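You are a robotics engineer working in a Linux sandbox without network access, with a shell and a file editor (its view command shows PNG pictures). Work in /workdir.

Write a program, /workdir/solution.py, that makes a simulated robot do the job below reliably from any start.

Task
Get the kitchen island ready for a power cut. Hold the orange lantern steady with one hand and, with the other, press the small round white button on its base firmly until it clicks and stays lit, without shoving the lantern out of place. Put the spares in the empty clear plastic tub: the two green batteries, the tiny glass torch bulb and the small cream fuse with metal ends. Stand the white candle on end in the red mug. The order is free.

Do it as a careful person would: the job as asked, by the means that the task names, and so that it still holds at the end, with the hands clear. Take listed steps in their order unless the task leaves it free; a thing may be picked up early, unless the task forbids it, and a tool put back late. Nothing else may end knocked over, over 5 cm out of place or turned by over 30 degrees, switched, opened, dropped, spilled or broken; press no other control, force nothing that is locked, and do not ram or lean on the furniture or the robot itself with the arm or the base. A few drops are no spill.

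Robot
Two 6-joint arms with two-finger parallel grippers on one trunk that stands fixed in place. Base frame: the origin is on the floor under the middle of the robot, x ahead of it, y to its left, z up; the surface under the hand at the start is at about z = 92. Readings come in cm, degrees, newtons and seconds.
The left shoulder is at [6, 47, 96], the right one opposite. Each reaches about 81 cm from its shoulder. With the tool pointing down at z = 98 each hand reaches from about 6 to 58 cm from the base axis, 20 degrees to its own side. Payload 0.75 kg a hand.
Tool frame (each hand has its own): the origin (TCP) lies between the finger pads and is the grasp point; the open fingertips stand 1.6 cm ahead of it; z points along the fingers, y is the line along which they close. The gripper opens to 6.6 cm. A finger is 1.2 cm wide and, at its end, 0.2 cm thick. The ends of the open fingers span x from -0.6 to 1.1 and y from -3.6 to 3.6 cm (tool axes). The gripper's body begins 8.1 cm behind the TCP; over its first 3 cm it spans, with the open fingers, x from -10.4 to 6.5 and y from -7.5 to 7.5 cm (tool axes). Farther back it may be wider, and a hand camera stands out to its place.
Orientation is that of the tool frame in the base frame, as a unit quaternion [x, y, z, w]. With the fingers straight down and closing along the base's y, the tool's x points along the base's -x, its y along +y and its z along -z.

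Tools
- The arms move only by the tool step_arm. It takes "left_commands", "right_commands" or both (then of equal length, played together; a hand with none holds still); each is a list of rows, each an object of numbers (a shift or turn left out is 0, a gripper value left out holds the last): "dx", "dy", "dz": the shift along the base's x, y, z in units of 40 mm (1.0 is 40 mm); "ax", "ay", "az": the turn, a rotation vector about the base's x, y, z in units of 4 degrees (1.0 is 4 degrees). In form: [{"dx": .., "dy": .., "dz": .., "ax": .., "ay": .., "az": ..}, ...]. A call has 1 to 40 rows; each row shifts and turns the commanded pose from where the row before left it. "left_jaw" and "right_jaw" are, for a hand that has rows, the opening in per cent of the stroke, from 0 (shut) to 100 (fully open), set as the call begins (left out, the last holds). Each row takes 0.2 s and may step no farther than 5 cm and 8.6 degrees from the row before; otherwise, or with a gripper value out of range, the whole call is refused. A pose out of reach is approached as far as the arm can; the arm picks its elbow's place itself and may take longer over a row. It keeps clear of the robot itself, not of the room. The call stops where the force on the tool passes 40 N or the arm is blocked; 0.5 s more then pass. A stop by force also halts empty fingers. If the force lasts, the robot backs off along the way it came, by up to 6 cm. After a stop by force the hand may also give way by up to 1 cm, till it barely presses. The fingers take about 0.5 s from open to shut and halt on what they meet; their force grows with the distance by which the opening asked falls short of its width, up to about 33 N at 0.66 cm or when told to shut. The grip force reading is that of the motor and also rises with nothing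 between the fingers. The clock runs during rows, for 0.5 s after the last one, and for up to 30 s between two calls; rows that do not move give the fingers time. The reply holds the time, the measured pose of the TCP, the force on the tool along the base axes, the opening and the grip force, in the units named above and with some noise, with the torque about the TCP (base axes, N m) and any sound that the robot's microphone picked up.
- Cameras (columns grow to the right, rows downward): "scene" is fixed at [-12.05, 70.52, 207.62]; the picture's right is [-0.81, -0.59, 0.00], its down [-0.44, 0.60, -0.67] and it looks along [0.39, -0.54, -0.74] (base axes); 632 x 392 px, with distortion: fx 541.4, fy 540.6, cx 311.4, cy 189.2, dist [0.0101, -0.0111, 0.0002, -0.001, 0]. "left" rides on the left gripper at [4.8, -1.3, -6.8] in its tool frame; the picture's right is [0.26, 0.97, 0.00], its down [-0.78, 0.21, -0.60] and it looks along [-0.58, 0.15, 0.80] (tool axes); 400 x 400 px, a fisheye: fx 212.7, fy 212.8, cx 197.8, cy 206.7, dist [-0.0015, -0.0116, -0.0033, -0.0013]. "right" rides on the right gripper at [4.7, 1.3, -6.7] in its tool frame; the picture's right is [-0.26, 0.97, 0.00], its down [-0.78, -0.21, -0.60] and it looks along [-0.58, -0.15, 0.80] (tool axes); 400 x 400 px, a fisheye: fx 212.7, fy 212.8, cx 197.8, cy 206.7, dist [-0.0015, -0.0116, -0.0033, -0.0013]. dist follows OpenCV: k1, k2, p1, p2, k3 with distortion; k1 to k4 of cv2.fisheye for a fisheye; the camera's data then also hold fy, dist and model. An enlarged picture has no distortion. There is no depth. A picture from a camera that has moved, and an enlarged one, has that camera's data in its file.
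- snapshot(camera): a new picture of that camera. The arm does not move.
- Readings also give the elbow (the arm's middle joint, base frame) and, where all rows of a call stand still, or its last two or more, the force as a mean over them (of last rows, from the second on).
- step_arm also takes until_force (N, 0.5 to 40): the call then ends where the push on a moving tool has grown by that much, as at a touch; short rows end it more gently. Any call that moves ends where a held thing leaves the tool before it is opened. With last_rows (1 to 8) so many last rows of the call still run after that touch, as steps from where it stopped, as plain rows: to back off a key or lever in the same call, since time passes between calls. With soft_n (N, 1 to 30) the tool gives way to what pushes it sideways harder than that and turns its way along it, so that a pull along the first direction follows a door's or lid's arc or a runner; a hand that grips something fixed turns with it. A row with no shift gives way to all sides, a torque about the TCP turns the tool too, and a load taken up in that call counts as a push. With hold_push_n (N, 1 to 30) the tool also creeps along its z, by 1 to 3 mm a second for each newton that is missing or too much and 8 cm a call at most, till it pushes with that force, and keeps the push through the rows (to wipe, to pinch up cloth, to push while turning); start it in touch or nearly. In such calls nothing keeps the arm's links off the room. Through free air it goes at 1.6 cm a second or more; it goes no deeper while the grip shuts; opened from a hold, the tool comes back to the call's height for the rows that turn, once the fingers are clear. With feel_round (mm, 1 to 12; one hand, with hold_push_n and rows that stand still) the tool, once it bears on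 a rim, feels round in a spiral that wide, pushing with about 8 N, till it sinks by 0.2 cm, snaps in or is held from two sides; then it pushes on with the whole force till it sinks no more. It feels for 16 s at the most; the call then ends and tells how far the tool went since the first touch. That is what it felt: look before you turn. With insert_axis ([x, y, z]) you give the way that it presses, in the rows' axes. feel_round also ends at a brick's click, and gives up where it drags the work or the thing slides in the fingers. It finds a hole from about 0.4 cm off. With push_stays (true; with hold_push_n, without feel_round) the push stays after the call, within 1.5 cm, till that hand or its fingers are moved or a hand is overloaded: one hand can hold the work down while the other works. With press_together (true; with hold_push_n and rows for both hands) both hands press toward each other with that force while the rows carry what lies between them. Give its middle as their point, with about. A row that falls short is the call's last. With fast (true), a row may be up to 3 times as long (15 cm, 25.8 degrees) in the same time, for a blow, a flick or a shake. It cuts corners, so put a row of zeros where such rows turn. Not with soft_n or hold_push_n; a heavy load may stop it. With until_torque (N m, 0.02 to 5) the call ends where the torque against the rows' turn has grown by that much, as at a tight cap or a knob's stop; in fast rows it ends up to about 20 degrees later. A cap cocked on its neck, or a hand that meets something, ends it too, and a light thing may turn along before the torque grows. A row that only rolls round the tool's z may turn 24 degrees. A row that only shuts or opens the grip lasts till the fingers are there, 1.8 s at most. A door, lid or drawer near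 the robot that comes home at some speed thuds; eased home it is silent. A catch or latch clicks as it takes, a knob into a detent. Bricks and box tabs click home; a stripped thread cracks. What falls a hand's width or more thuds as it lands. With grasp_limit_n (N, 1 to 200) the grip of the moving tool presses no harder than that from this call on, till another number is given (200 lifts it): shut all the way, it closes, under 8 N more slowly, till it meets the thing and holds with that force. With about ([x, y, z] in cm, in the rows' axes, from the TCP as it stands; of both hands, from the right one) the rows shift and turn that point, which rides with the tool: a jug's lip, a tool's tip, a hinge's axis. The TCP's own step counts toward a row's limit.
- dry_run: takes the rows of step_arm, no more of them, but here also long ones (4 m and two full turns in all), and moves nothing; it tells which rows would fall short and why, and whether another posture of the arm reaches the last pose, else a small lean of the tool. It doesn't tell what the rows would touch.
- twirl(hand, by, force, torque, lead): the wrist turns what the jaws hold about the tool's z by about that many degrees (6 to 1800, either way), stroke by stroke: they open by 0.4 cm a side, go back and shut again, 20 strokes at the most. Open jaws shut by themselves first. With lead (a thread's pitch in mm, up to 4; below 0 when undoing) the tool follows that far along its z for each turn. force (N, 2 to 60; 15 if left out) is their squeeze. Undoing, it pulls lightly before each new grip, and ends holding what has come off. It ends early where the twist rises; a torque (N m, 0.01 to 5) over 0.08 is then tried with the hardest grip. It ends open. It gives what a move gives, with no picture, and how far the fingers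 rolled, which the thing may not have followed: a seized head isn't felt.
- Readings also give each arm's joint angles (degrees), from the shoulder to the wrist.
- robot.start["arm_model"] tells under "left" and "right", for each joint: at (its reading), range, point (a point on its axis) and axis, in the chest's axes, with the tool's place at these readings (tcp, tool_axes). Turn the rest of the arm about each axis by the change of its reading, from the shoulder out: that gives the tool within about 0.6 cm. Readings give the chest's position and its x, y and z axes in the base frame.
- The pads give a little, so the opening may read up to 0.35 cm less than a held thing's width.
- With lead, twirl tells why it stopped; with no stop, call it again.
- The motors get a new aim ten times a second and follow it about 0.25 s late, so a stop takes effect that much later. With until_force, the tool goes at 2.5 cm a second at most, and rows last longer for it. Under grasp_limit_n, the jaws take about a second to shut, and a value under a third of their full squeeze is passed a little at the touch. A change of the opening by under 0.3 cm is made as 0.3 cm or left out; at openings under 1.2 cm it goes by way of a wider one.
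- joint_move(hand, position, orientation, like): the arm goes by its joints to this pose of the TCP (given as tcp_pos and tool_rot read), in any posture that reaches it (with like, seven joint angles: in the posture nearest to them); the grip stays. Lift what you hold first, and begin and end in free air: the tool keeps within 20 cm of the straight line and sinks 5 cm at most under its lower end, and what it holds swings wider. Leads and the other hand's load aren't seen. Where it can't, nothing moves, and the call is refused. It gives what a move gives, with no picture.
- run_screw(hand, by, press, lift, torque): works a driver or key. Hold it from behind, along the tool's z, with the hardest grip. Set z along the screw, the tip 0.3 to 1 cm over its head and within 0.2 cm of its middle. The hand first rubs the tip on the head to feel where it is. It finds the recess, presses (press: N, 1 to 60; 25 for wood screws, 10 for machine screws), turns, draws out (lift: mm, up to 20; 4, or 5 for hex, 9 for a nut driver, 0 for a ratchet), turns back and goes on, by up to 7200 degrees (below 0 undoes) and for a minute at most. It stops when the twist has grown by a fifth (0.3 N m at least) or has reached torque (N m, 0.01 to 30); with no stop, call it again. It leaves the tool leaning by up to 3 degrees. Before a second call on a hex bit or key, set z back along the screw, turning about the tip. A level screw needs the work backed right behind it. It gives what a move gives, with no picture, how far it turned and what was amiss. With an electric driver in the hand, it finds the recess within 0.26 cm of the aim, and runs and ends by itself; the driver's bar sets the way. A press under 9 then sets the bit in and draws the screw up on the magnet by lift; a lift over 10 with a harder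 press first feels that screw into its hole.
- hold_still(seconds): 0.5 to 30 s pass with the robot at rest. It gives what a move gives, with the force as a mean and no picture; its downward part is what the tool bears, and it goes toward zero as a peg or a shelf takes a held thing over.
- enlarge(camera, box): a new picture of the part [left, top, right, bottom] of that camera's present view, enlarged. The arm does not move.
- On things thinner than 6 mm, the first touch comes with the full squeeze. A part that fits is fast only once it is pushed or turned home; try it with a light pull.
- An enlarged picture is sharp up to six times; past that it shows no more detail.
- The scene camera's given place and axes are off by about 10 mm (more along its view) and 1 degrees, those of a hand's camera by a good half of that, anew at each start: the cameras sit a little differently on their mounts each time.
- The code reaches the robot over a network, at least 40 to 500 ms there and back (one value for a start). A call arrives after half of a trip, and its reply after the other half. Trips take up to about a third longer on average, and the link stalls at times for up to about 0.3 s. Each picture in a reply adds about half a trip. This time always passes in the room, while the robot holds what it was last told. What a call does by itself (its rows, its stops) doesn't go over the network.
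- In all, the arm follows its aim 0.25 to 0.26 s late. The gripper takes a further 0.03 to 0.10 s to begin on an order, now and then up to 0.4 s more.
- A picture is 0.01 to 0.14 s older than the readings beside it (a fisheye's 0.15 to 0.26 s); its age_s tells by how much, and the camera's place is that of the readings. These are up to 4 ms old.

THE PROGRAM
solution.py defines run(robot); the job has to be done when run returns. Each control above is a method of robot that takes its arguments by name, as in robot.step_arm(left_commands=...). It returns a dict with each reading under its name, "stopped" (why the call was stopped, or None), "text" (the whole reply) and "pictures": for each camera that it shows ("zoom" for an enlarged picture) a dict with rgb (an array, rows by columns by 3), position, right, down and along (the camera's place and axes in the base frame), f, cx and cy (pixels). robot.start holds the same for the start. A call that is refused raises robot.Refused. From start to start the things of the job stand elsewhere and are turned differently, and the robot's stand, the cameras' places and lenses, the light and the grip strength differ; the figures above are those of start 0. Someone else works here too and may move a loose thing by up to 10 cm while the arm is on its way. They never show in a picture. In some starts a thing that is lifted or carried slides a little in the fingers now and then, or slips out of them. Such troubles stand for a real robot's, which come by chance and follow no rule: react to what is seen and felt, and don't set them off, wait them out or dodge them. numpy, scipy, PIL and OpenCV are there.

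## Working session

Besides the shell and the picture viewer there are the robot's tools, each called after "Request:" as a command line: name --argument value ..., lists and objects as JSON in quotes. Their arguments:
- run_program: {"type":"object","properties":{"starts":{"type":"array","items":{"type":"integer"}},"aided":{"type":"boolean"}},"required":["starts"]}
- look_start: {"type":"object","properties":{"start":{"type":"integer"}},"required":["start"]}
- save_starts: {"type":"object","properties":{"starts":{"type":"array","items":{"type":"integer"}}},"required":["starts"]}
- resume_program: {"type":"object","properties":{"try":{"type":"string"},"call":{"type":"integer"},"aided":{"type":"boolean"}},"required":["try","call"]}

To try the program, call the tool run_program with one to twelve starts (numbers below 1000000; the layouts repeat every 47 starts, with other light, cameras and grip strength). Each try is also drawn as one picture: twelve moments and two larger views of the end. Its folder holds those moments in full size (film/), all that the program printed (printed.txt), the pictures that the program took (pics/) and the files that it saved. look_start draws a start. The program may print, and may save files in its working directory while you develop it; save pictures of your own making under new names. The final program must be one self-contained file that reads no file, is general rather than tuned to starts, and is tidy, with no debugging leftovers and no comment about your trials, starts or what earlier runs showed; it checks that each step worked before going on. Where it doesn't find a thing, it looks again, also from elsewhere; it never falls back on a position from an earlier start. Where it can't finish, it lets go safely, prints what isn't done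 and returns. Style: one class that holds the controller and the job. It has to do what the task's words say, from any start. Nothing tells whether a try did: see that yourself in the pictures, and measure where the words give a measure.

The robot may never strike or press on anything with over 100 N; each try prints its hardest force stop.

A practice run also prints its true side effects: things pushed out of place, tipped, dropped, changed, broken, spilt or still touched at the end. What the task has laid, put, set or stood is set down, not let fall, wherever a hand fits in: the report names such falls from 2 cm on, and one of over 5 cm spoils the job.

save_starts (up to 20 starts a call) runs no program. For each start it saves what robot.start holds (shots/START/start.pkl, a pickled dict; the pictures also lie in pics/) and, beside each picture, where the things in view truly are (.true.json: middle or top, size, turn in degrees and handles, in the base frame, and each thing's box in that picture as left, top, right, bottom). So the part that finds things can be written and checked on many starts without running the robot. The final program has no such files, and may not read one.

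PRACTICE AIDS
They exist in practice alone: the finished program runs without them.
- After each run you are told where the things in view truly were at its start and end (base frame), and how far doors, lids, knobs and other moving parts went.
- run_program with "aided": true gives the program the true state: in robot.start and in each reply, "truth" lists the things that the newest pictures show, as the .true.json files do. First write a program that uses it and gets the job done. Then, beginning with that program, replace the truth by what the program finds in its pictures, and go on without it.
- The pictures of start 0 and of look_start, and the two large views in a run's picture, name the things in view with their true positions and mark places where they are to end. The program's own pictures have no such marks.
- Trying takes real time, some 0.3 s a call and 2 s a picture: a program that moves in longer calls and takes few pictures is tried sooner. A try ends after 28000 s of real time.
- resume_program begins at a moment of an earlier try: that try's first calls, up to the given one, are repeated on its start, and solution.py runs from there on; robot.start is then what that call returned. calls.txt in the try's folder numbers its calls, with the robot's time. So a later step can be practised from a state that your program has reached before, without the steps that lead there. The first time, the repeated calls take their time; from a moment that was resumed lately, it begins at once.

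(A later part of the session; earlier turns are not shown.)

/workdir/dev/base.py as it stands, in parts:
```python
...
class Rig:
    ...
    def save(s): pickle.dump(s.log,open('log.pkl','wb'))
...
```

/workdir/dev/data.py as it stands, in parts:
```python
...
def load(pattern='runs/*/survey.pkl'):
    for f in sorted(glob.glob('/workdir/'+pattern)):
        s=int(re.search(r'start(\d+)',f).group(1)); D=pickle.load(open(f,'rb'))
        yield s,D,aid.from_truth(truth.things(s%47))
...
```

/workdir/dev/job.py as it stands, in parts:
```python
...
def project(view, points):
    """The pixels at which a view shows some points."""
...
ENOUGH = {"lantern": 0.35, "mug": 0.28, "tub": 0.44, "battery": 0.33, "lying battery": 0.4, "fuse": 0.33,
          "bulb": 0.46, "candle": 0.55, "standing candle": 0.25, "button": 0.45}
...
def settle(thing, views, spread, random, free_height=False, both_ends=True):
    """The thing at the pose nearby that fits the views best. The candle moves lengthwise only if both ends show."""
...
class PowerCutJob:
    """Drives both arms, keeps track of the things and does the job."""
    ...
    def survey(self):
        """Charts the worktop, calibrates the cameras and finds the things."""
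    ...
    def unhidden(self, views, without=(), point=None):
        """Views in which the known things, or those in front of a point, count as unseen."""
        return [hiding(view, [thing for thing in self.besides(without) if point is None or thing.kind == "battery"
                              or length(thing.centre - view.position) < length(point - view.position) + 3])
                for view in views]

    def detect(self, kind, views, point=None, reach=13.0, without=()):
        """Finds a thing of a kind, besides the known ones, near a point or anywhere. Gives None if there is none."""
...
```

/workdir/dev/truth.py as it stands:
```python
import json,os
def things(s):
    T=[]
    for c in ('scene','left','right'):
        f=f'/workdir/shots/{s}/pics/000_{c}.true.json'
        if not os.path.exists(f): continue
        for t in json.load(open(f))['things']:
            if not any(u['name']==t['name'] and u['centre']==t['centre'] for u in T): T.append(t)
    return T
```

```bash
cd /workdir; cat dev/showsurvey.py dev/evalfind.py; ls runs | tail -40; ls runs/025_start113; ls runs/*/survey.pkl | wc -l
```

```text
import sys,pickle; sys.path.insert(0,'/workdir/dev')
from job import *
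import truth
from PIL import Image
run=sys.argv[1]; s=int(run.split('start')[1].strip('/'))%47
D=pickle.load(open(run+'/survey.pkl','rb'))
T=truth.things(s)
ims=[]
for v in D['views']:
    im=np.clip(v.rgb,0,255).astype(np.uint8).copy()
    im[v.seen==0]=im[v.seen==0]//2+np.array([60,0,0],np.uint8)
    for t in T:
        p=project(v,np.array(t['centre'],float))
        if np.abs(p).max()<3000: cv2.drawMarker(im,tuple(np.round(p).astype(int).tolist()),(255,0,255),cv2.MARKER_CROSS,9,1)
    ims.append(im)
sc=ims[0]; k=1600/sc.shape[1]; sc=cv2.resize(sc,None,fx=k,fy=k,interpolation=cv2.INTER_AREA)
rows=[sc]
h=ims[1:]
while len(h)%4: h.append(np.zeros((400,400,3),np.uint8))
for i in range(0,len(h),4): rows.append(np.hstack(h[i:i+4]))
Image.fromarray(np.vstack(rows)).save('/tmp/a.png')
Image.fromarray(np.clip(128+50*D['chart'].astype(np.float32),0,255).astype(np.uint8)).save('/tmp/b.png')
import sys,time; sys.path.insert(0,'/workdir/dev')
from data import *
mode=sys.argv[1] if len(sys.argv)>1 else 'all'
rnd=np.random.default_rng(0)
for s,D,T in load(sys.argv[2] if len(sys.argv)>2 else 'runs/*/survey.pkl'):
    views={'all':D['views'],'scene':D['views'][:1],'hand':D['views'][1:]}[mode]; e=max(D['edge'],29); known=[]; out=''; t0=time.time()
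    for k in 'lantern','mug','battery','battery','tub','candle','fuse','bulb':
        vs=[hiding(v,known) for v in views]
        free=lambda p:np.all([np.ones(p.shape[:-1],bool)]+[x(p)>0.5 for t in known for x in thing_solids(t)],axis=0)
        C=candidates(k,vs,np.array([e-1,-62]),np.array([e+31,62]),free,rnd)
        if not C: out+=f' {k[:3]} NONE'; continue
        c=C[0]; known.append(c); ev=''
        if k=='lantern':
            x=facing_evidence(c,vs); ev=f' ev{abs(x):.1f}'
            if x<0: c.yaw+=180
        second=max([u.score for u in C if length(u.centre-c.centre)>(9 if k=='candle' else 3)]+[0])
        tt=[t for t in T if t.kind==k and length(t.centre-c.centre)<(4 if k=='candle' else 1.6)]
        if tt:
            per={'tub':90,'fuse':180,'candle':180,'bulb':180,'battery':1}.get(k,360); dy=(c.yaw-tt[0].yaw+per/2)%per-per/2
            out+=f' {k[:3]} {c.score:.2f}/{second:.2f} {length(c.centre-tt[0].centre):.1f}'+(f' YAW{dy:.0f}' if abs(dy)>6 else '')+ev
        else: out+=f' {k[:3]} WRONG {c.score:.2f}@{c.centre[0]-e:.0f},{c.centre[1]:.0f}'
    print(f'{s:2d} {time.time()-t0:.0f}s',out)
017_start0
018_start14
018_start4
019_start1
019_start11
019_start14
019_start6
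020_start1
020_start25
020_start6
020_start9
021_start1
022_start12
022_start15
022_start26
022_start29
022_start31
022_start7
023_start10
023_start13
023_start29
023_start9
024_start14
024_start16
024_start17
024_start21
024_start49
024_start52
024_start55
024_start76
025_start105
025_start112
025_start113
025_start114
025_start116
025_start117
025_start121
025_start122
025_start97
025_start98
calls.txt
film
film.png
job.py
log.pkl
log.txt
pics
printed.txt
solution.py
survey.pkl
56
```

```bash
cd /workdir; cat dev/data.py dev/full.py dev/trace_job.py; head -30 runs/025_start113/log.txt; python3 - <<'E'
import pickle,sys
sys.path.insert(0,'dev')
from job import *
from PIL import Image
D=pickle.load(open('runs/025_start113/survey.pkl','rb'))
print(D.keys(), D['edge'])
ims=[]
for v in D['views']:
    im=np.clip(v.rgb,0,255).astype(np.uint8).copy()
    im[v.seen==0]=im[v.seen==0]//2+np.array([60,0,0],np.uint8)
    for c,col in (((69.5,21.7,95),(255,0,0)),((53.7,7.3,95),(0,255,0))):
        p=project(v,np.array(c,float))
        if np.abs(p).max()<3000: cv2.drawMarker(im,tuple(np.round(p).astype(int).tolist()),col,cv2.MARKER_CROSS,15,2)
    ims.append(im)
sc=ims[0]; k=1600/sc.shape[1]; sc=cv2.resize(sc,None,fx=k,fy=k,interpolation=cv2.INTER_AREA)
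rows=[sc]; h=ims[1:]
while len(h)%4: h.append(np.zeros((400,400,3),np.uint8))
for i in range(0,len(h),4): rows.append(np.hstack(h[i:i+4]))
Image.fromarray(np.vstack(rows)).save('/tmp/a.png')
E
```

```text
import sys,pickle,glob,re; sys.path.insert(0,'/workdir/dev')
from job import *
import truth, aid
np.set_printoptions(precision=2,suppress=True,linewidth=200)
def load(pattern='runs/*/survey.pkl'):
    for f in sorted(glob.glob('/workdir/'+pattern)):
        s=int(re.search(r'start(\d+)',f).group(1)); D=pickle.load(open(f,'rb'))
        yield s,D,aid.from_truth(truth.things(s%47))
def crop(v,p,r,size=160):
    c=project(v,p); h=r*v.focal[0]/length(p-v.position)
    if not np.isfinite(c).all() or sample(v.seen,c[None])[0]<0.5: return None
    M=np.array([[size/2/h,0,size/2-c[0]*size/2/h],[0,size/2/h,size/2-c[1]*size/2/h]])
    return cv2.warpAffine(np.clip(v.rgb,0,255).astype(np.uint8),M,(size,size),flags=cv2.INTER_CUBIC)
def sheet(ims,cols,out='/tmp/a.png'):
    from PIL import Image
    ims=list(ims)
    while len(ims)%cols: ims.append(np.zeros_like(ims[0]))
    Image.fromarray(np.vstack([np.hstack(ims[i:i+cols]) for i in range(0,len(ims),cols)])).save(out)
def draw(v,t,im,parts=None):
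    for part in parts or LOOKS[t.kind]:
        eye=(v.position-t.centre)@about(2,t.yaw)
        P,_,sh=silhouette(np.array(part[2],float),np.array(part[3],float),part[4],eye[None],TUB_STRAIGHT*(t.kind=='tub'))
        for p in project(v,on(t,P[0]))[sh[0]>0]: cv2.circle(im,tuple(np.round(np.clip(p,-999,9999)*16).astype(int).tolist()),8,(0,255,255),-1,cv2.LINE_AA,4)
def shown(v,t,p,r,size,parts=None):
    im=np.clip(v.rgb,0,255).astype(np.uint8); draw(v,t,im,parts)
    return crop(SimpleNamespace(**{**vars(v),'rgb':im}),p,r,size)
import sys,shutil; sys.path.insert(0,'/workdir/dev')
import trace_job, harness
def run(robot):
    shutil.copy('/workdir/dev/job.py','job.py')
    harness.main(robot, lambda r: trace_job.Traced(r).run())
"""Development only: a job that logs what it does, beside the truth where there is one."""
import sys,time,pickle; sys.path.insert(0,'/workdir/dev')
import job
from job import *
import harness, aid
def name(x):
    if isinstance(x,SimpleNamespace): return getattr(x,'kind',None) or getattr(x,'name','*')
    return x if isinstance(x,(str,int,float)) else '.'
def brief(t): return f'{t.kind}({t.centre[0]:.1f},{t.centre[1]:.1f},{t.centre[2]-TOP:.1f},{t.yaw:.0f})'
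class Traced(PowerCutJob):
    depth=0; truth=[]; raw=[]
    def say(s,*a): print(f'{len(s.robot.log)-1:4d} {s.robot.t:6.0f}s'+' '*s.depth,*a)
    def call(s,control,**k):
        if s.robot.t>1500: raise harness.End('time cap')
        r=super().call(control,**k)
        if r.get('truth') and r.get('pictures'): s.raw=r['truth']; s.truth=aid.from_truth(r['truth'])
        return r
    def force(s,arm): return np.array(s.reply.get(arm.name+'_mean force',s.reply[arm.name+'_ft_force']))
    def true(s,thing):
        T=[t for t in s.truth if t.kind==thing.kind.split()[-1]]
        if not T: return '-'
        t=min(T,key=lambda t:length(t.centre-thing.centre)); d=thing.centre-t.centre
        return f'err({d[0]:.1f},{d[1]:.1f},{wrap(thing.yaw-t.yaw):.0f}) z{t.z-TOP:.1f} t{t.tilt}'
    def confirm(s,thing,views,**k):
        b=brief(thing)
        try: super().confirm(thing,views,**k)
        finally: s.say('confirm',b,'->',brief(thing),f'{s.score:.2f}','reg' if getattr(views[0],'points',None) is not None else 'UNREG',s.true(thing))
    def take_stock(s,views):
        super().take_stock(views); s.truth=aid.from_truth(s.robot.start.get('truth',[]))
        s.say('stock',len(views),'views; edge',s.edge,'scene',s.scene_error)
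        for t in s.things: s.say('  ',brief(t),f'{t.score:.2f}',s.true(t))
        for v in views: v.cues={}
        pickle.dump(dict(views=views,edge=s.edge,things=s.things),open('survey.pkl','wb'))
    def set_jaw(s,arm,opening,*a):
        w=super().set_jaw(arm,opening,*a); p,R=s.pose(arm); s.say('jaw',arm.name,opening,'->',w,'F',s.reply[arm.name+'_finger_force'],'tip',p+R@TIP-TOP*UP,'z',R[:,2],'q',s.joints(arm).round(0)); return w
    def detect(s,kind,*a,**k):
        t=super().detect(kind,*a,**k)
        if s.depth>2 or s.robot.t>70: s.say('detect',kind,t and (brief(t),round(t.score,2),s.true(t)))
        return t
    def plan_place(s,arm,thing,grasp,target,**k):
        p=super().plan_place(arm,thing,grasp,target,**k)
        s.say('plan',arm.name,len(grasp.cost),'grasps ->',name(target),p and f'{p.cost:.1f} at {p.origin-TOP*UP} z {p.tool[:,2]} roll {p.grasp.tool[2,1]:.2f}'); return p
    def lower(s,arm,tcp,*a,**k):
        h=super().lower(arm,tcp,*a,**k); s.say('lowered',s.pose(arm)[0]-tcp,'width',s.width(arm)); return h
def wrapped(m):
    f=getattr(Traced,m)
    def g(s,*a,**k):
        s.say(m,*[name(x) for x in a]); s.depth+=1
        try: return f(s,*a,**k)
        finally: s.depth-=1
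    setattr(Traced,m,g)
for m in 'deliver pick put take take_handle release find_wick check_delivery unload recover stroke light_lantern restore_lantern press hold'.split():
    if hasattr(Traced,m): wrapped(m)
_settle=job.settle
def settle(*a,**k):
    t=_settle(*a,**k)
    if sys._getframe(1).f_code.co_name=='confirm': Traced.score=t.score
    return t
job.settle=settle
_w=job.wick_contrast
def wick(*a): c=_w(*a); print('      wick',round(float(c),3)); return c
job.wick_contrast=wick
def after(m,text):
    f=getattr(Traced,m)
    def g(s,*a,**k):
        r=f(s,*a,**k); t=text(s,r,*a)
        if t: s.say(m,t)
        return r
    setattr(Traced,m,g)
def lantern_truth(s):
    if 'truth' not in s.robot.start: return ''
    s.call('snapshot',camera='scene')
    return str([(t['centre'],t.get('yaw'),t.get('tilt')) for t in s.raw if 'wind-up' in t['name']]+[t['now'] for t in s.raw if 'switch' in t['name']])
after('pressing_pose',lambda s,r,L:brief(L)+' -> '+brief(r))
after('plan_press',lambda s,r,L,*a:None if a else r and f'{r.presser.name} {r.cost:.1f} push {heading(L.yaw+90)@r.tool} q {r.posture.round(0)} hold z {r.grasp.tool[:,2]} q {r.grasp.way[0].round(0)}' or 'none')
after('plan_stroke',lambda s,r,arm,L,sh,*a:not a and r and f'{arm.name} {r.last}/{len(sh.yaws)-1} lift {sh.lift} cost {r.cost:.1f} y_z {r.grasp.tool[2,1]:.2f}')
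after('find_button',lambda s,r,arm,L,tool:f'{(r[0]+touch_points(tool,r[1])-on(L,BUTTON))@about(2,L.yaw)} '+lantern_truth(s))
after('let_go_of_handle',lambda s,r,arm:lantern_truth(s))
after('bear',lambda s,r,arm,f,q:f'{f} moved {s.pose(arm)[0]-s.pose(arm,q)[0]} F {s.force(arm)} '+lantern_truth(s))
_pb=Traced.push_button
def push_button(s,arm,tcp,inward):
    R=about(2,bearing(inward)-90)
    def shift_aim(a,aim):
        r=PowerCutJob.shift_aim(s,a,aim); s.say('  push',(s.pose(a)[0]-tcp)@R,'F',(s.force(a)@R).round(0),'heard',r.get('heard'),lantern_truth(s) if s.clicked or r.get('heard') else ''); return r
    s.shift_aim=shift_aim
    try: _pb(s,arm,tcp,inward)
    finally: del s.shift_aim
Traced.push_button=push_button
_sl=Traced.let_go_of_handle
def let_go_of_handle(s,arm): s.say('before set down',lantern_truth(s),s.width(arm)); _sl(s,arm)
Traced.let_go_of_handle=let_go_of_handle
after('see_lantern',lambda s,r:brief(r)+f' {r.score:.2f} '+s.true(r))
after('take_handle',lambda s,r,*a:'seen '+brief(r)+f' {r.score:.2f} '+lantern_truth(s))
def report(s,trouble):
    import traceback
    s.say('SETBACK',trouble)
    if not isinstance(trouble,(Setback,s.robot.Refused)): traceback.print_exc(file=sys.stdout)
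Traced.report=report
after('shows_inside',lambda s,r,t,c,v:f'{brief(t)} {r} '+s.true(t))
after('route',lambda s,r,arm,*a:'NONE' if r is None else len(r)>2 and f'{len(r)} legs')
  29     46s stock 9 views; edge 35.75 scene [ 0.84 -0.54 -0.91 -0.21 -1.13  0.89]
  29     46s    lantern(54.7,-10.3,0.0,58) 0.60 err(0.6,0.1,0) z13.4 t0
  29     46s    mug(56.0,-24.8,0.0,-104) 0.54 err(0.6,0.1,-1) z4.5 t0
  29     46s    battery(48.4,27.6,0.0,0) 0.54 err(0.3,0.1,143) z3.0 t0
  29     46s    battery(58.3,18.7,0.0,0) 0.46 err(0.5,0.1,-18) z3.0 t0
  29     46s    tub(69.5,21.7,0.0,71) 0.58 err(15.8,14.4,-10) z3.5 t0
  29     46s    candle(38.3,-33.0,0.0,86) 0.79 err(0.4,-0.0,-180) z1.0 t0
  29     46s    fuse(45.1,10.4,0.0,-87) 0.49 err(0.4,0.1,0) z0.7 t0
  29     46s    bulb(43.8,-11.4,0.0,-67) 0.66 err(0.5,-0.0,-4) z0.6 t0
  29     46s recover
  31     63s deliver fuse tub
  31     63s  check_delivery tub
  31     63s  pick fuse .
  31     63s   plan left 1239 grasps -> tub inf at [68.14 25.7   2.45] z [ 0.61 -0.29 -0.73] roll 0.15
  31     63s   plan right 170 grasps -> tub inf at [66.18 21.19  3.49] z [-0.71 -0.12 -0.69] roll -0.27
  31     63s   plan left 10821 grasps -> tub inf at [68.49 20.13  0.89] z [-0.18 -0.12 -0.98] roll -0.07
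  31     63s   plan right 1529 grasps -> tub inf at [69.51 23.15  2.75] z [ 0.59  0.43 -0.69] roll -0.32
  31     63s   plan left 1200 grasps -> worktop 4.4 at [50.43 39.85  0.  ] z [ 0.05 -0.19 -0.98] roll -0.00
  31     63s   plan right 163 grasps -> worktop 15.8 at [43.89  2.39  0.  ] z [ 0.68  0.29 -0.67] roll -0.00
  31     63s   take left fuse *
  32     80s    jaw left 2.8 -> 2.81 F 0.1 tip [29.43 46.45 27.27] z [ 0.35 -0.   -0.94] q [ -2. -30.  91.   1.  99.  -2.]
  34     85s    confirm fuse(45.1,10.4,0.0,-87) -> fuse(45.0,10.4,0.0,-86) 0.65 reg err(0.3,0.1,1) z0.7 t0
  36     87s    confirm fuse(45.0,10.4,0.0,-86) -> fuse(45.1,10.4,0.0,-88) 0.53 reg err(0.4,0.1,-1) z0.7 t0
  38     91s    jaw left 0 -> 1.28 F 19.6 tip [44.9  10.06  0.09] z [ 0.01 -0.2  -0.98] q [ -40.   32.   68.   -9.   73. -130.]
  40     94s  put left tub
  40     94s   plan left 1 grasps -> tub inf at [67.12 18.84  0.99] z [ 0.16  0.09 -0.98] roll -0.00
  40     94s  put left worktop
  40     94s   plan left 1 grasps -> worktop 4.4 at [49.89 40.35  0.  ] z [ 0.11 -0.17 -0.98] roll -0.00
  47    107s   lowered [-0.03 -0.04  0.02] width 1.28
  47    107s   release left 2.4
dict_keys(['views', 'edge', 'things']) 35.75
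```

View /tmp/a.png

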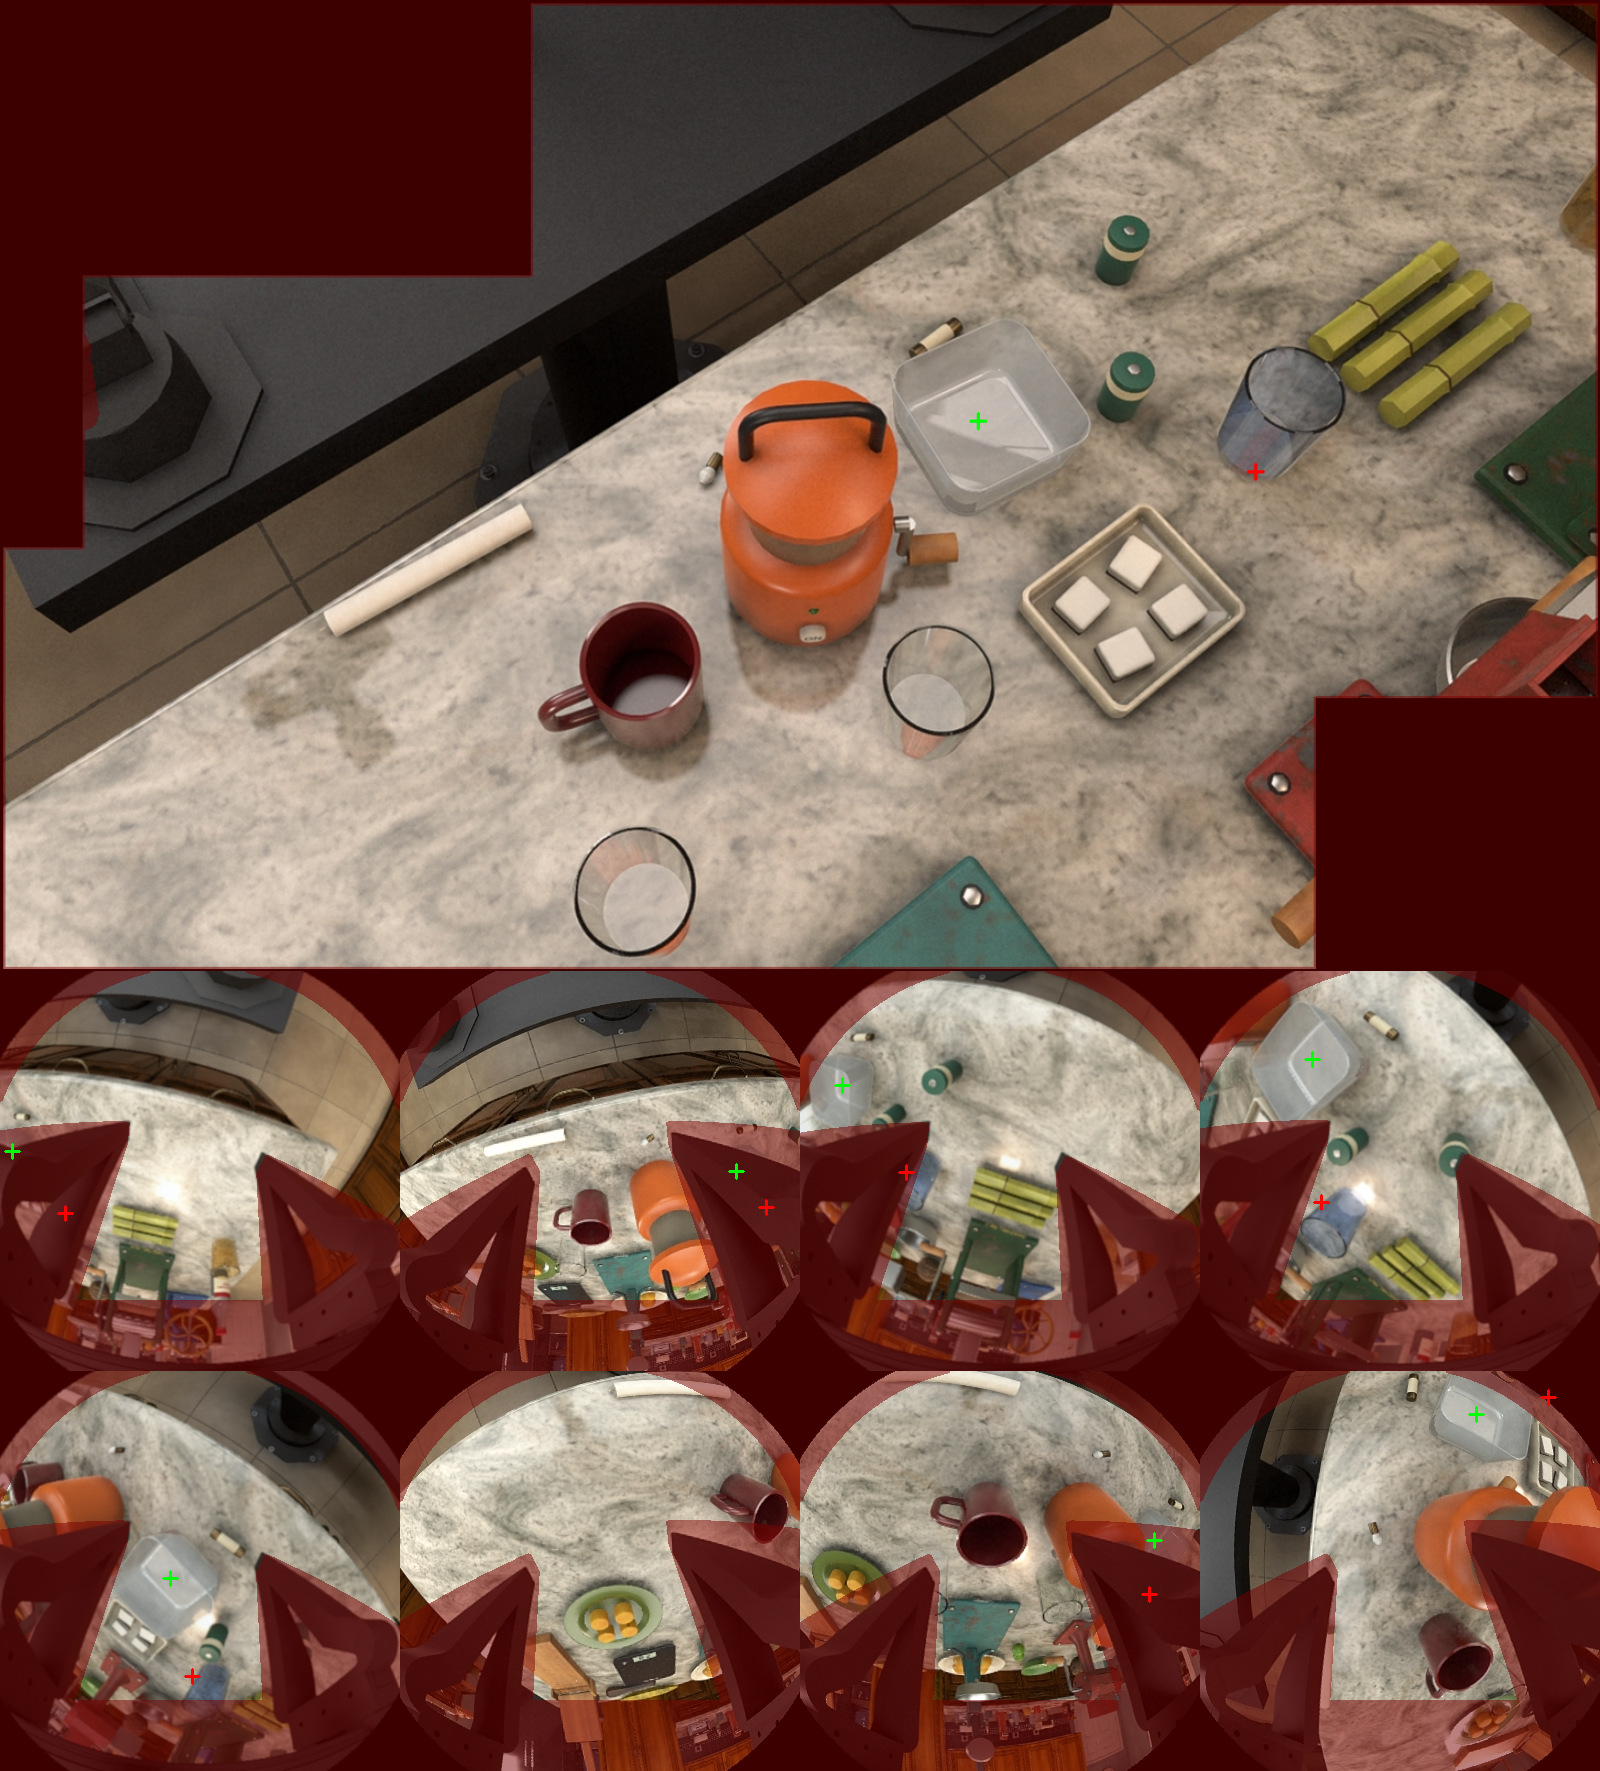

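```bash
cd /workdir; cat dev/aid.py | head -60; cat src/30_things.py; cat > dev/evalfind.py <<'E'
import sys,time; sys.path.insert(0,'/workdir/dev')
from data import *
import job
kinds=sys.argv[1].split(','); mode=sys.argv[2]; part=int(sys.argv[3]) if len(sys.argv)>3 else None
seen=set()
for n,(s,D,T) in enumerate(load('runs/*/survey.pkl')):
    if part is not None and n%2!=part: continue
    for v in D['views']: v.cues={}
    views={'all':D['views'],'scene':D['views'][:1],'hand':D['views'][1:]}[mode]
    J=PowerCutJob.__new__(PowerCutJob); J.edge=D['edge']; J.random=np.random.default_rng(0); out=''
    keep=dict(job.ENOUGH)
    for k in kinds:
        order=['lantern','mug','battery','tub','candle','fuse','bulb']
        before=[t for t in T if t.kind in order[:order.index(k)]]
        J.things=before
        trues=[settle(t,J.unhidden(views),0.7,J.random) for t in T if t.kind==k]
        J.things=before+trues
        job.ENOUGH[k]=0
        f=J.detect(k,views)
        job.ENOUGH.update(keep)
        out+=f' {k[:3]} '+'/'.join(f'{t.score:.2f}' for t in trues)+(f' false {f.score:.2f}@{f.centre[0]-J.edge:.0f},{f.centre[1]:.0f}' if f else ' false -')
    print(f'{s:3d} L{s%47:2d}',out,flush=True)
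E
time (python3 dev/evalfind.py tub all 0 > /tmp/e0.txt & python3 dev/evalfind.py tub all 1 > /tmp/e1.txt; wait); cat /tmp/e0.txt /tmp/e1.txt | sort -k2
```

```text
from job import *
KINDS={'wind-up lantern':'lantern','torch battery':'battery','food tub':'tub','torch bulb':'bulb','cartridge fuse':'fuse','household candle':'candle','red mug':'mug'}
def from_truth(T):
    out=[]
    for t in T:
        k=KINDS.get(t['name'])
        if not k: continue
        c=np.array(t['centre'],float); yaw=t['yaw']
        if k=='mug': c=c-heading(yaw)*1.95
        if k in('bulb','fuse','candle'): yaw+=90
        if k=='candle' and t.get('tilt',0)>90: yaw+=180
        if k=='bulb': yaw+=180
        th=make_thing(k,at_height(c,0),wrap(yaw)); th.z=c[2]; th.tilt=t.get('tilt'); out.append(th)
    return out


# ------------------------------------------------------------------ things

# Each kind of thing as cylinders (from, to, radius) in its own frame, whose origin is on the worktop.
SHAPES = {
    "lantern": [((0, 0, 0), (0, 0, 11.2), 6.0), ((0, 0, 19.4), (0, 0, 20.6), 5.4), ((0, 0, 11), (0, 0, 21.3), 4.4),
                ((0, 0, 21), (0, 0, 22.1), 2.2), ((-4.6, 0, BAR), (4.6, 0, BAR), 0.55),
                ((-4.1, 0, 21), (-4.1, 0, BAR), 0.55), ((4.1, 0, 21), (4.1, 0, BAR), 0.55),
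                ((7, 0, 2), (7, 0, 8.5), 0.9), ((7.4, 0, 2.6), (10.9, 0, 2.6), 1.05)],
    "mug": [((0, 0, 0), (0, 0, 9), 3.9), ((5.6, 0, 1.5), (5.6, 0, 8.2), 2.2)],
    "tub": [((0, 0, 0), (0, 0, TUB_HEIGHT), TUB_STRAIGHT + TUB_CORNER)],
    "battery": [((0, 0, 0), (0, 0, 6), 1.7)],
    "lying battery": [((-3, 0, 1.7), (3, 0, 1.7), 1.7)],
    "fuse": [((-2.5, 0, 0.7), (2.5, 0, 0.7), 0.7)],
    "bulb": [((-1.4, 0, 0.6), (1.4, 0, 0.6), 0.6)],
    "candle": [((-8, 0, 1.05), (8, 0, 1.05), 1.05)],
    "standing candle": [((0, 0, 0), (0, 0, 17.5), 1.5)],
}

# How each kind is gripped: its width, the opening on the way to it and the force.
GRIPS = {"lantern": (1.0, 3.8, 200), "battery": (3.4, 5.6, 200), "lying battery": (3.4, 5.2, 200),
         "fuse": (1.4, 2.8, 20), "bulb": (1.1, 2.5, 7), "candle": (2.1, 3.6, 200)}

SMALL = ("fuse", "bulb")


def make_thing(kind, centre, yaw=0.0, score=0.0):
    """A thing is home once it is where the job wants it. Its credit is how many poor close views are overlooked."""
    return SimpleNamespace(kind=kind, centre=np.array(centre, float), yaw=float(yaw), score=score, home=False, credit=0)


def worktop_before(arm):
    """The part of the worktop that an arm reaches easily, as a target for setting things down."""
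    return make_thing("worktop", arm.shoulder)


def on(thing, points):
    """Points of a thing's own frame, in the base frame."""
    return thing.centre + np.asarray(points, float) @ about(2, thing.yaw).T


def tub_walls(tub):
    def distance(p):
        x, y, z = np.moveaxis((p - tub.centre) @ about(2, tub.yaw), -1, 0)
        side = box_distance(np.abs(x) - TUB_STRAIGHT, np.abs(y) - TUB_STRAIGHT) - TUB_CORNER + 0.05 * (TUB_HEIGHT - z)
        return box_distance(np.abs(side) - 0.15, z - TUB_HEIGHT)
    return distance


def thing_solids(thing):
    if thing.kind == "tub":
        return [tub_walls(thing)]
    return [cylinder(*on(thing, [start, end]), radius) for start, end, radius in SHAPES[thing.kind]]


def thing_spheres(kind):
    """Centres, in its own frame, and radii of spheres that fill a kind of thing."""
    centres, radii = [], []
    for start, end, radius in SHAPES[kind]:
        start, end = np.array([start, end], float)
        inset = unit(end - start) * min(0.6 * radius, length(end - start) / 2)
        count = int(length(end - start) / radius / 1.5) + 1 + (length(end - start) > 2 * radius)
        centres += list(np.linspace(start + inset, end - inset, count))
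        radii += [radius] * count
    return np.array(centres), np.array(radii)


def room_for(kind, origins, facings, solids):
    """The gap that a kind of thing leaves to some solids at each of some poses."""
    centres, radii = thing_spheres(kind)
    return clearance(origins[..., None, :] + centres @ np.swapaxes(facings, -1, -2), radii, solids)


def back_of_worktop(edge):
    """Where glasses and dishes stand, and the tall machines behind them, as one solid."""
    def distance(p):
        before, height = edge + FREE_DEPTH - p[..., 0], p[..., 2] - TOP
        return np.minimum(box_distance(before, height - 10), box_distance(before + 14, height - 45))
    return distance


def grasps(kind, random, count, lifting=True):
    """Random grasps in a thing's own frame: the TCPs, the tool's orientations and what each costs.

    A lantern that is not to be lifted may also be held by a corner of its handle.
    """
    def drawn(limit):
        return random.uniform(-limit, limit, count)

    tools = DOWN @ about(2, 180 * random.integers(0, 2, count))
    if kind == "battery":
        tools, heights = about(2, drawn(180)) @ about(1, drawn(55)) @ tools, 5.0 + drawn(0.4)
        points, depths = heights[:, None] * UP, np.full(count, 1.0)
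        costs = 1.5 * np.abs(tools[:, 2, 0]) + 2 * (heights - 4.6) ** 2
    elif kind == "lantern":
        tools = about(0, drawn(100)) @ about(1, drawn(75)) @ tools
        over_weight = 0.8 - 0.85 * tools[:, 0, 2]       # the crank's side is heavier, and the pads bear near their tips
        points = np.c_[over_weight, np.zeros(count), np.full(count, BAR)]
        corner = (random.random(count) < 0.6) & (not lifting)
        round_it = about(1, corner * drawn(90))
        outward = round_it[..., 2]
        points[corner] = ([0, 0, BAR - 2] + 2 * outward + np.sign(outward) * [2.1, 0, 0])[corner]
        tools = round_it @ tools
        depths, costs = np.full(count, 1.3), 1.5 * np.abs(tools[:, 2, 1]) + 1.5 * corner
    else:
        radius, daring = SHAPES[kind][0][2], np.abs(drawn(1))
        askew = daring * drawn(32) * (kind in SMALL)        # the fingers turn a small thing square as they shut
        tools = about(2, askew) @ about(0, daring * drawn(36)) @ about(1, drawn(56)) @ tools
        points = np.c_[(kind == "candle") * (4.5 + drawn(1.2)), np.zeros(count), np.full(count, radius)]
        lean, roll = np.abs(tools[:, 2, :2]).T
        depths = np.minimum((radius - 0.1 - (radius + 0.3) * roll - TIP_HALF_WIDTH * lean) / -tools[:, 2, 2], 1.2)
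        costs = lean + 4 * roll + 60 * roll ** 2 + (askew / 9) ** 2
    return points + depths[:, None] * tools[..., 2] - tools @ TIP, tools, costs


def presses(lantern, random, count):
    """Random poses of a shut hand with its tip on the button: the TCPs, the orientations and what each costs."""
    inward = heading(lantern.yaw + 90)
    tools = frame(inward + random.normal(0, 0.7, (count, 3)), random.normal(size=(count, 3)))
    push = inward @ tools
    tip_first = (push[:, 2] > 0.15 + np.abs(push[:, :2]) @ [0.36, 0.43]) & (tools[:, 2, 2] < 0)
    costs = 5 * (1 - push[:, 2]) + 6 * np.maximum(-push[:, 0], 0)
    return on(lantern, BUTTON) - touch_points(tools, inward), tools, np.where(tip_first, costs, np.inf)


def touch_points(tools, way):
    """From the TCP to where a shut hand first touches what it moves toward."""
    leading = TIP + [TIP_HALF_WIDTH, 0.15, 0] * np.clip(2 * way @ tools, -1, 1)
    return np.einsum("...ij,...j", tools, leading)
  0 L 0  tub 0.77 false 0.45@34,43
  0 L 0  tub 0.77 false 0.47@34,43
  1 L 1  tub 0.71 false 0.27@30,48
  1 L 1  tub 0.72 false 0.38@35,48
  1 L 1  tub 0.73 false 0.20@33,48
  1 L 1  tub 0.73 false 0.39@34,48
  2 L 2  tub 0.68 false 0.31@12,-35
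 49 L 2  tub 0.68 false 0.41@32,25
 97 L 3  tub 0.67 false 0.35@31,39
 98 L 4  tub 0.66 false 0.35@6,-35
  4 L 4  tub 0.67 false 0.32@6,-49
  4 L 4  tub 0.68 false 0.31@6,-29
  4 L 4  tub 0.68 false 0.32@6,-28
  4 L 4  tub 0.69 false 0.31@6,-29
  5 L 5  tub 0.66 false 0.32@9,-28
 52 L 5  tub 0.71 false 0.49@35,48
  6 L 6  tub 0.67 false 0.26@6,-9
  6 L 6  tub 0.71 false 0.29@28,-11
  7 L 7  tub 0.67 false 0.28@28,52
 55 L 8  tub 0.62 false 0.34@6,21
  9 L 9  tub 0.68 false 0.42@34,36
  9 L 9  tub 0.70 false 0.40@34,36
 10 L10  tub 0.65 false 0.41@34,22
 10 L10  tub 0.73 false 0.36@7,-36
 11 L11  tub 0.62 false 0.25@25,-24
 11 L11  tub 0.65 false 0.26@7,-10
105 L11  tub 0.65 false 0.49@33,49
 12 L12  tub 0.73 false 0.33@29,22
 13 L13  tub 0.63 false 0.36@33,36
 14 L14  tub 0.61 false 0.22@12,-56
 14 L14  tub 0.61 false 0.33@33,24
 14 L14  tub 0.62 false 0.22@11,-57
 14 L14  tub 0.62 false 0.22@12,-57
 15 L15  tub 0.64 false 0.55@33,42
 15 L15  tub 0.68 false 0.50@33,43
 16 L16  tub 0.81 false 0.28@19,-2
 17 L17  tub 0.67 false 0.37@33,23
 18 L18  tub 0.64 false 0.28@8,-22
112 L18  tub 0.71 false 0.37@32,20
113 L19  tub 0.57 false 0.58@34,22
 20 L20  tub 0.61 false 0.30@9,21
114 L20  tub 0.67 false 0.46@35,41
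 21 L21  tub 0.57 false 0.28@7,-23
116 L22  tub 0.68 false 0.33@6,-18
117 L23  tub 0.77 false 0.35@33,39
 25 L25  tub 0.71 false 0.28@5,-36
 25 L25  tub 0.73 false 0.29@5,-36
 26 L26  tub 0.76 false 0.38@6,-27
121 L27  tub 0.67 false 0.45@34,29
 28 L28  tub 0.62 false 0.55@34,44
122 L28  tub 0.67 false 0.56@33,44
 76 L29  tub 0.66 false 0.29@31,31
 29 L29  tub 0.80 false 0.29@29,22
 29 L29  tub 0.80 false 0.33@29,22
 31 L31  tub 0.59 false 0.44@33,31
 33 L33  tub 0.58 false 0.47@34,36
real	0m32.304s
user	0m54.284s
sys	0m1.483s
```

```bash
cd /workdir; time (python3 dev/evalfind.py lantern,mug,battery,candle,fuse,bulb all 0 > /tmp/e0.txt & python3 dev/evalfind.py lantern,mug,battery,candle,fuse,bulb all 1 > /tmp/e1.txt; wait); cat /tmp/e0.txt /tmp/e1.txt | sort -k2 | sed 's/ false /|/g' | awk '!s[$1]++'
```

```text
  0 L 0  lan 0.68|- mug 0.52|- bat 0.51/0.48|- can 0.77|0.32@2,4 fus 0.53|0.24@32,50 bul 0.73|0.70@5,27
  1 L 1  lan 0.64|- mug 0.58|- bat 0.54/0.43|- can 0.71|0.29@2,6 fus 0.61|0.21@31,58 bul |0.62@19,9
  2 L 2  lan 0.65|0.14@31,35 mug 0.52|- bat 0.57/0.55|- can 0.80|0.45@9,-13 fus 0.52|0.22@6,-50 bul 0.72|0.53@12,25
 49 L 2  lan 0.66|- mug 0.51|- bat 0.50/0.56|- can 0.75|0.40@1,-12 fus 0.50|0.21@31,40 bul 0.65|0.32@-0,58
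 97 L 3  lan 0.59|- mug 0.51|- bat 0.62/0.41|- can 0.64|0.33@1,-0 fus 0.52|0.20@28,48 bul 0.66|0.45@-0,19
  4 L 4  lan 0.63|- mug 0.60|- bat 0.53/0.52|- can 0.79|0.38@1,-16 fus 0.54|0.23@32,40 bul 0.64|0.43@-0,-27
 98 L 4  lan 0.70|- mug 0.72|- bat 0.53/0.57|- can 0.74|0.44@2,-7 fus 0.45|0.18@1,-23 bul 0.65|0.46@22,-59
 52 L 5  lan 0.58|0.07@5,-16 mug 0.45|- bat 0.60/0.43|- can 0.73|0.38@1,10 fus 0.61|0.19@31,55 bul 0.55|0.24@31,-25
  5 L 5  lan 0.60|- mug 0.57|- bat 0.62/0.51|- can 0.75|0.32@4,10 fus 0.57|0.21@16,-63 bul 0.68|0.30@14,-61
  6 L 6  lan 0.69|0.07@2,40 mug 0.51|- bat 0.51/0.50|- can 0.76|0.45@23,-6 fus 0.51|0.19@21,60 bul 0.75|0.39@21,59
  7 L 7  lan 0.60|0.07@2,-41 mug 0.53|- bat 0.59/0.43|- can 0.81|0.38@3,15 fus 0.51|0.23@16,10 bul 0.71|0.41@27,-33
 55 L 8  lan 0.54|0.12@3,-19 mug 0.49|- bat 0.54/0.43|- can 0.77|0.37@1,5 fus 0.50|0.21@29,52 bul 0.59|0.23@0,-21
  9 L 9  lan 0.59|0.08@8,-11 mug 0.59|- bat 0.46/0.57|- can 0.72|0.40@1,5 fus 0.49|0.22@29,62 bul 0.69|0.42@7,-14
 10 L10  lan 0.65|0.09@-1,33 mug 0.65|- bat 0.60/0.53|- can 0.69|0.39@1,-18 fus 0.49|0.16@31,51 bul 0.65|0.44@23,-20
105 L11  lan 0.64|0.09@33,10 mug 0.53|- bat 0.63/0.58|- can 0.69|0.29@1,10 fus 0.52|0.17@15,9 bul 0.75|0.32@30,22
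 11 L11  lan 0.73|- mug 0.52|- bat 0.46/0.49|- can 0.74|0.34@2,10 fus 0.53|0.26@9,-62 bul 0.68|0.40@7,-61
 12 L12  lan 0.65|0.09@30,2 mug 0.45|- bat 0.49/0.47|0.33@28,-54 can 0.80|0.45@1,-22 fus 0.46|0.22@30,32 bul 0.68|0.46@0,-31
 13 L13  lan 0.62|- mug 0.48|- bat 0.57/0.55|- can 0.77|0.35@1,-2 fus 0.56|0.24@9,-63 bul 0.68|0.51@8,-61
 14 L14  lan 0.64|0.08@12,56 mug 0.41|- bat 0.44/0.54|- can 0.78|0.33@1,-15 fus 0.51|0.20@31,46 bul 0.61|0.28@-1,56
 15 L15  lan 0.68|- mug 0.50|- bat 0.46/0.44|0.11@-1,53 can 0.84|0.45@2,56 fus 0.51|0.27@25,46 bul 0.61|0.36@4,-16
 16 L16  lan 0.62|- mug 0.62|- bat 0.53/0.56|- can 0.74|0.38@3,-9 fus 0.49|0.25@32,50 bul 0.69|0.36@31,34
 17 L17  lan 0.69|0.06@13,-35 mug 0.51|- bat 0.46/0.49|0.07@31,20 can 0.69|0.48@29,-1 fus 0.43|0.25@30,33 bul 0.72|0.29@29,-19
112 L18  lan 0.66|0.13@32,16 mug 0.56|- bat 0.60/0.54|- can 0.62|0.32@2,-17 fus 0.55|0.23@18,-25 bul 0.60|0.38@17,-27
 18 L18  lan 0.74|0.11@13,-23 mug 0.48|- bat 0.57/0.57|- can 0.71|0.42@3,-17 fus 0.50|0.21@34,35 bul 0.75|0.29@19,-28
113 L19  lan 0.61|- mug 0.53|- bat 0.54/0.46|- can 0.79|0.32@1,-10 fus 0.50|0.23@24,-3 bul 0.66|0.44@24,-1
 20 L20  lan 0.60|- mug 0.46|- bat 0.46/0.37|- can 0.79|0.32@2,-5 fus 0.51|0.23@31,52 bul 0.67|0.35@-0,48
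114 L20  lan 0.66|- mug 0.48|- bat 0.41/0.43|- can 0.82|0.34@1,-5 fus 0.54|0.22@30,52 bul 0.62|0.30@0,14
 21 L21  lan 0.64|- mug 0.46|- bat 0.55/0.52|- can 0.82|0.39@1,-11 fus 0.52|0.20@1,-4 bul 0.70|0.27@0,-51
116 L22  lan 0.62|- mug 0.60|- bat 0.50/0.51|- can 0.73|0.39@1,-4 fus 0.49|0.22@25,-2 bul 0.69|0.64@7,17
117 L23  lan 0.68|0.10@3,-22 mug 0.48|- bat 0.57/0.57|- can 0.76|0.42@2,0 fus 0.41|0.20@0,-2 bul 0.60|0.37@1,-1
 25 L25  lan 0.69|- mug 0.46|- bat 0.54/0.52|- can 0.79|0.36@2,-5 fus 0.49|0.20@-1,-58 bul 0.71|0.28@-0,-55
 26 L26  lan 0.71|- mug 0.57|- bat 0.50/0.60|- can 0.77|0.41@1,-10 fus 0.52|0.22@31,50 bul 0.65|0.37@30,51
121 L27  lan 0.61|- mug 0.50|- bat 0.52/0.47|- can 0.75|0.32@4,-15 fus 0.54|0.25@12,-14 bul 0.61|0.62@2,11
 28 L28  lan 0.67|0.08@4,-22 mug 0.57|- bat 0.44/0.37|- can 0.79|0.40@2,-3 fus 0.51|0.23@19,10 bul 0.71|0.38@-0,60
122 L28  lan 0.69|0.08@31,-47 mug 0.66|- bat 0.49/0.40|- can 0.78|0.35@29,28 fus 0.54|0.23@31,50 bul 0.73|0.50@6,-3
 29 L29  lan 0.61|0.13@31,46 mug 0.53|- bat 0.36/0.53|- can 0.79|0.37@4,50 fus 0.48|0.22@33,55 bul 0.74|0.46@6,8
 76 L29  lan 0.62|0.10@5,17 mug 0.47|- bat 0.30/0.50|- can 0.79|0.30@1,-2 fus 0.49|0.22@28,-7 bul 0.72|0.40@4,8
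 31 L31  lan 0.62|- mug 0.54|- bat 0.42/0.47|- can 0.67|0.34@1,-7 fus 0.53|0.26@29,59 bul 0.77|0.49@-0,-19
 33 L33  lan 0.53|0.07@30,3 mug 0.53|- bat 0.38/0.55|- can 0.77|0.41@2,4 fus 0.53|0.16@3,15 bul 0.68|0.40@1,-5
real	6m7.422s
user	9m25.411s
sys	0m9.790s
```

```bash
cd /workdir; python3 - <<'E'
import sys; sys.path.insert(0,'dev')
from data import *
done=set()
for s,D,T in load():
    if s in (0,1,2,116,121,122,29,31,13,12,98) and s not in done:
        done.add(s)
        print(s,[(t.kind,round(t.centre[0]-D['edge']),round(t.centre[1])) for t in T if t.kind in('fuse','bulb','candle')])
E
```

```text
2 [('bulb', 10, 4), ('fuse', 14, 26), ('candle', 14, -22)]
1 [('fuse', 8, 35), ('candle', 8, 0)]
0 [('bulb', 14, 27), ('fuse', 4, 26), ('candle', 4, -14)]
12 [('bulb', 6, -10), ('fuse', 7, 2), ('candle', 7, -35)]
29 [('bulb', 3, 18), ('fuse', 4, 10), ('candle', 9, -25)]
31 [('bulb', 9, 3), ('fuse', 3, 32), ('candle', 7, -14)]
13 [('bulb', 6, 5), ('fuse', 4, 25), ('candle', 5, -15)]
116 [('bulb', 3, 1), ('fuse', 6, 17), ('candle', 7, -17)]
121 [('bulb', 6, 4), ('fuse', 3, 12), ('candle', 5, -35)]
122 [('bulb', 16, 11), ('fuse', 1, 24), ('candle', 3, -7)]
98 [('bulb', 4, -2), ('fuse', 3, 12), ('candle', 4, -20)]
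```

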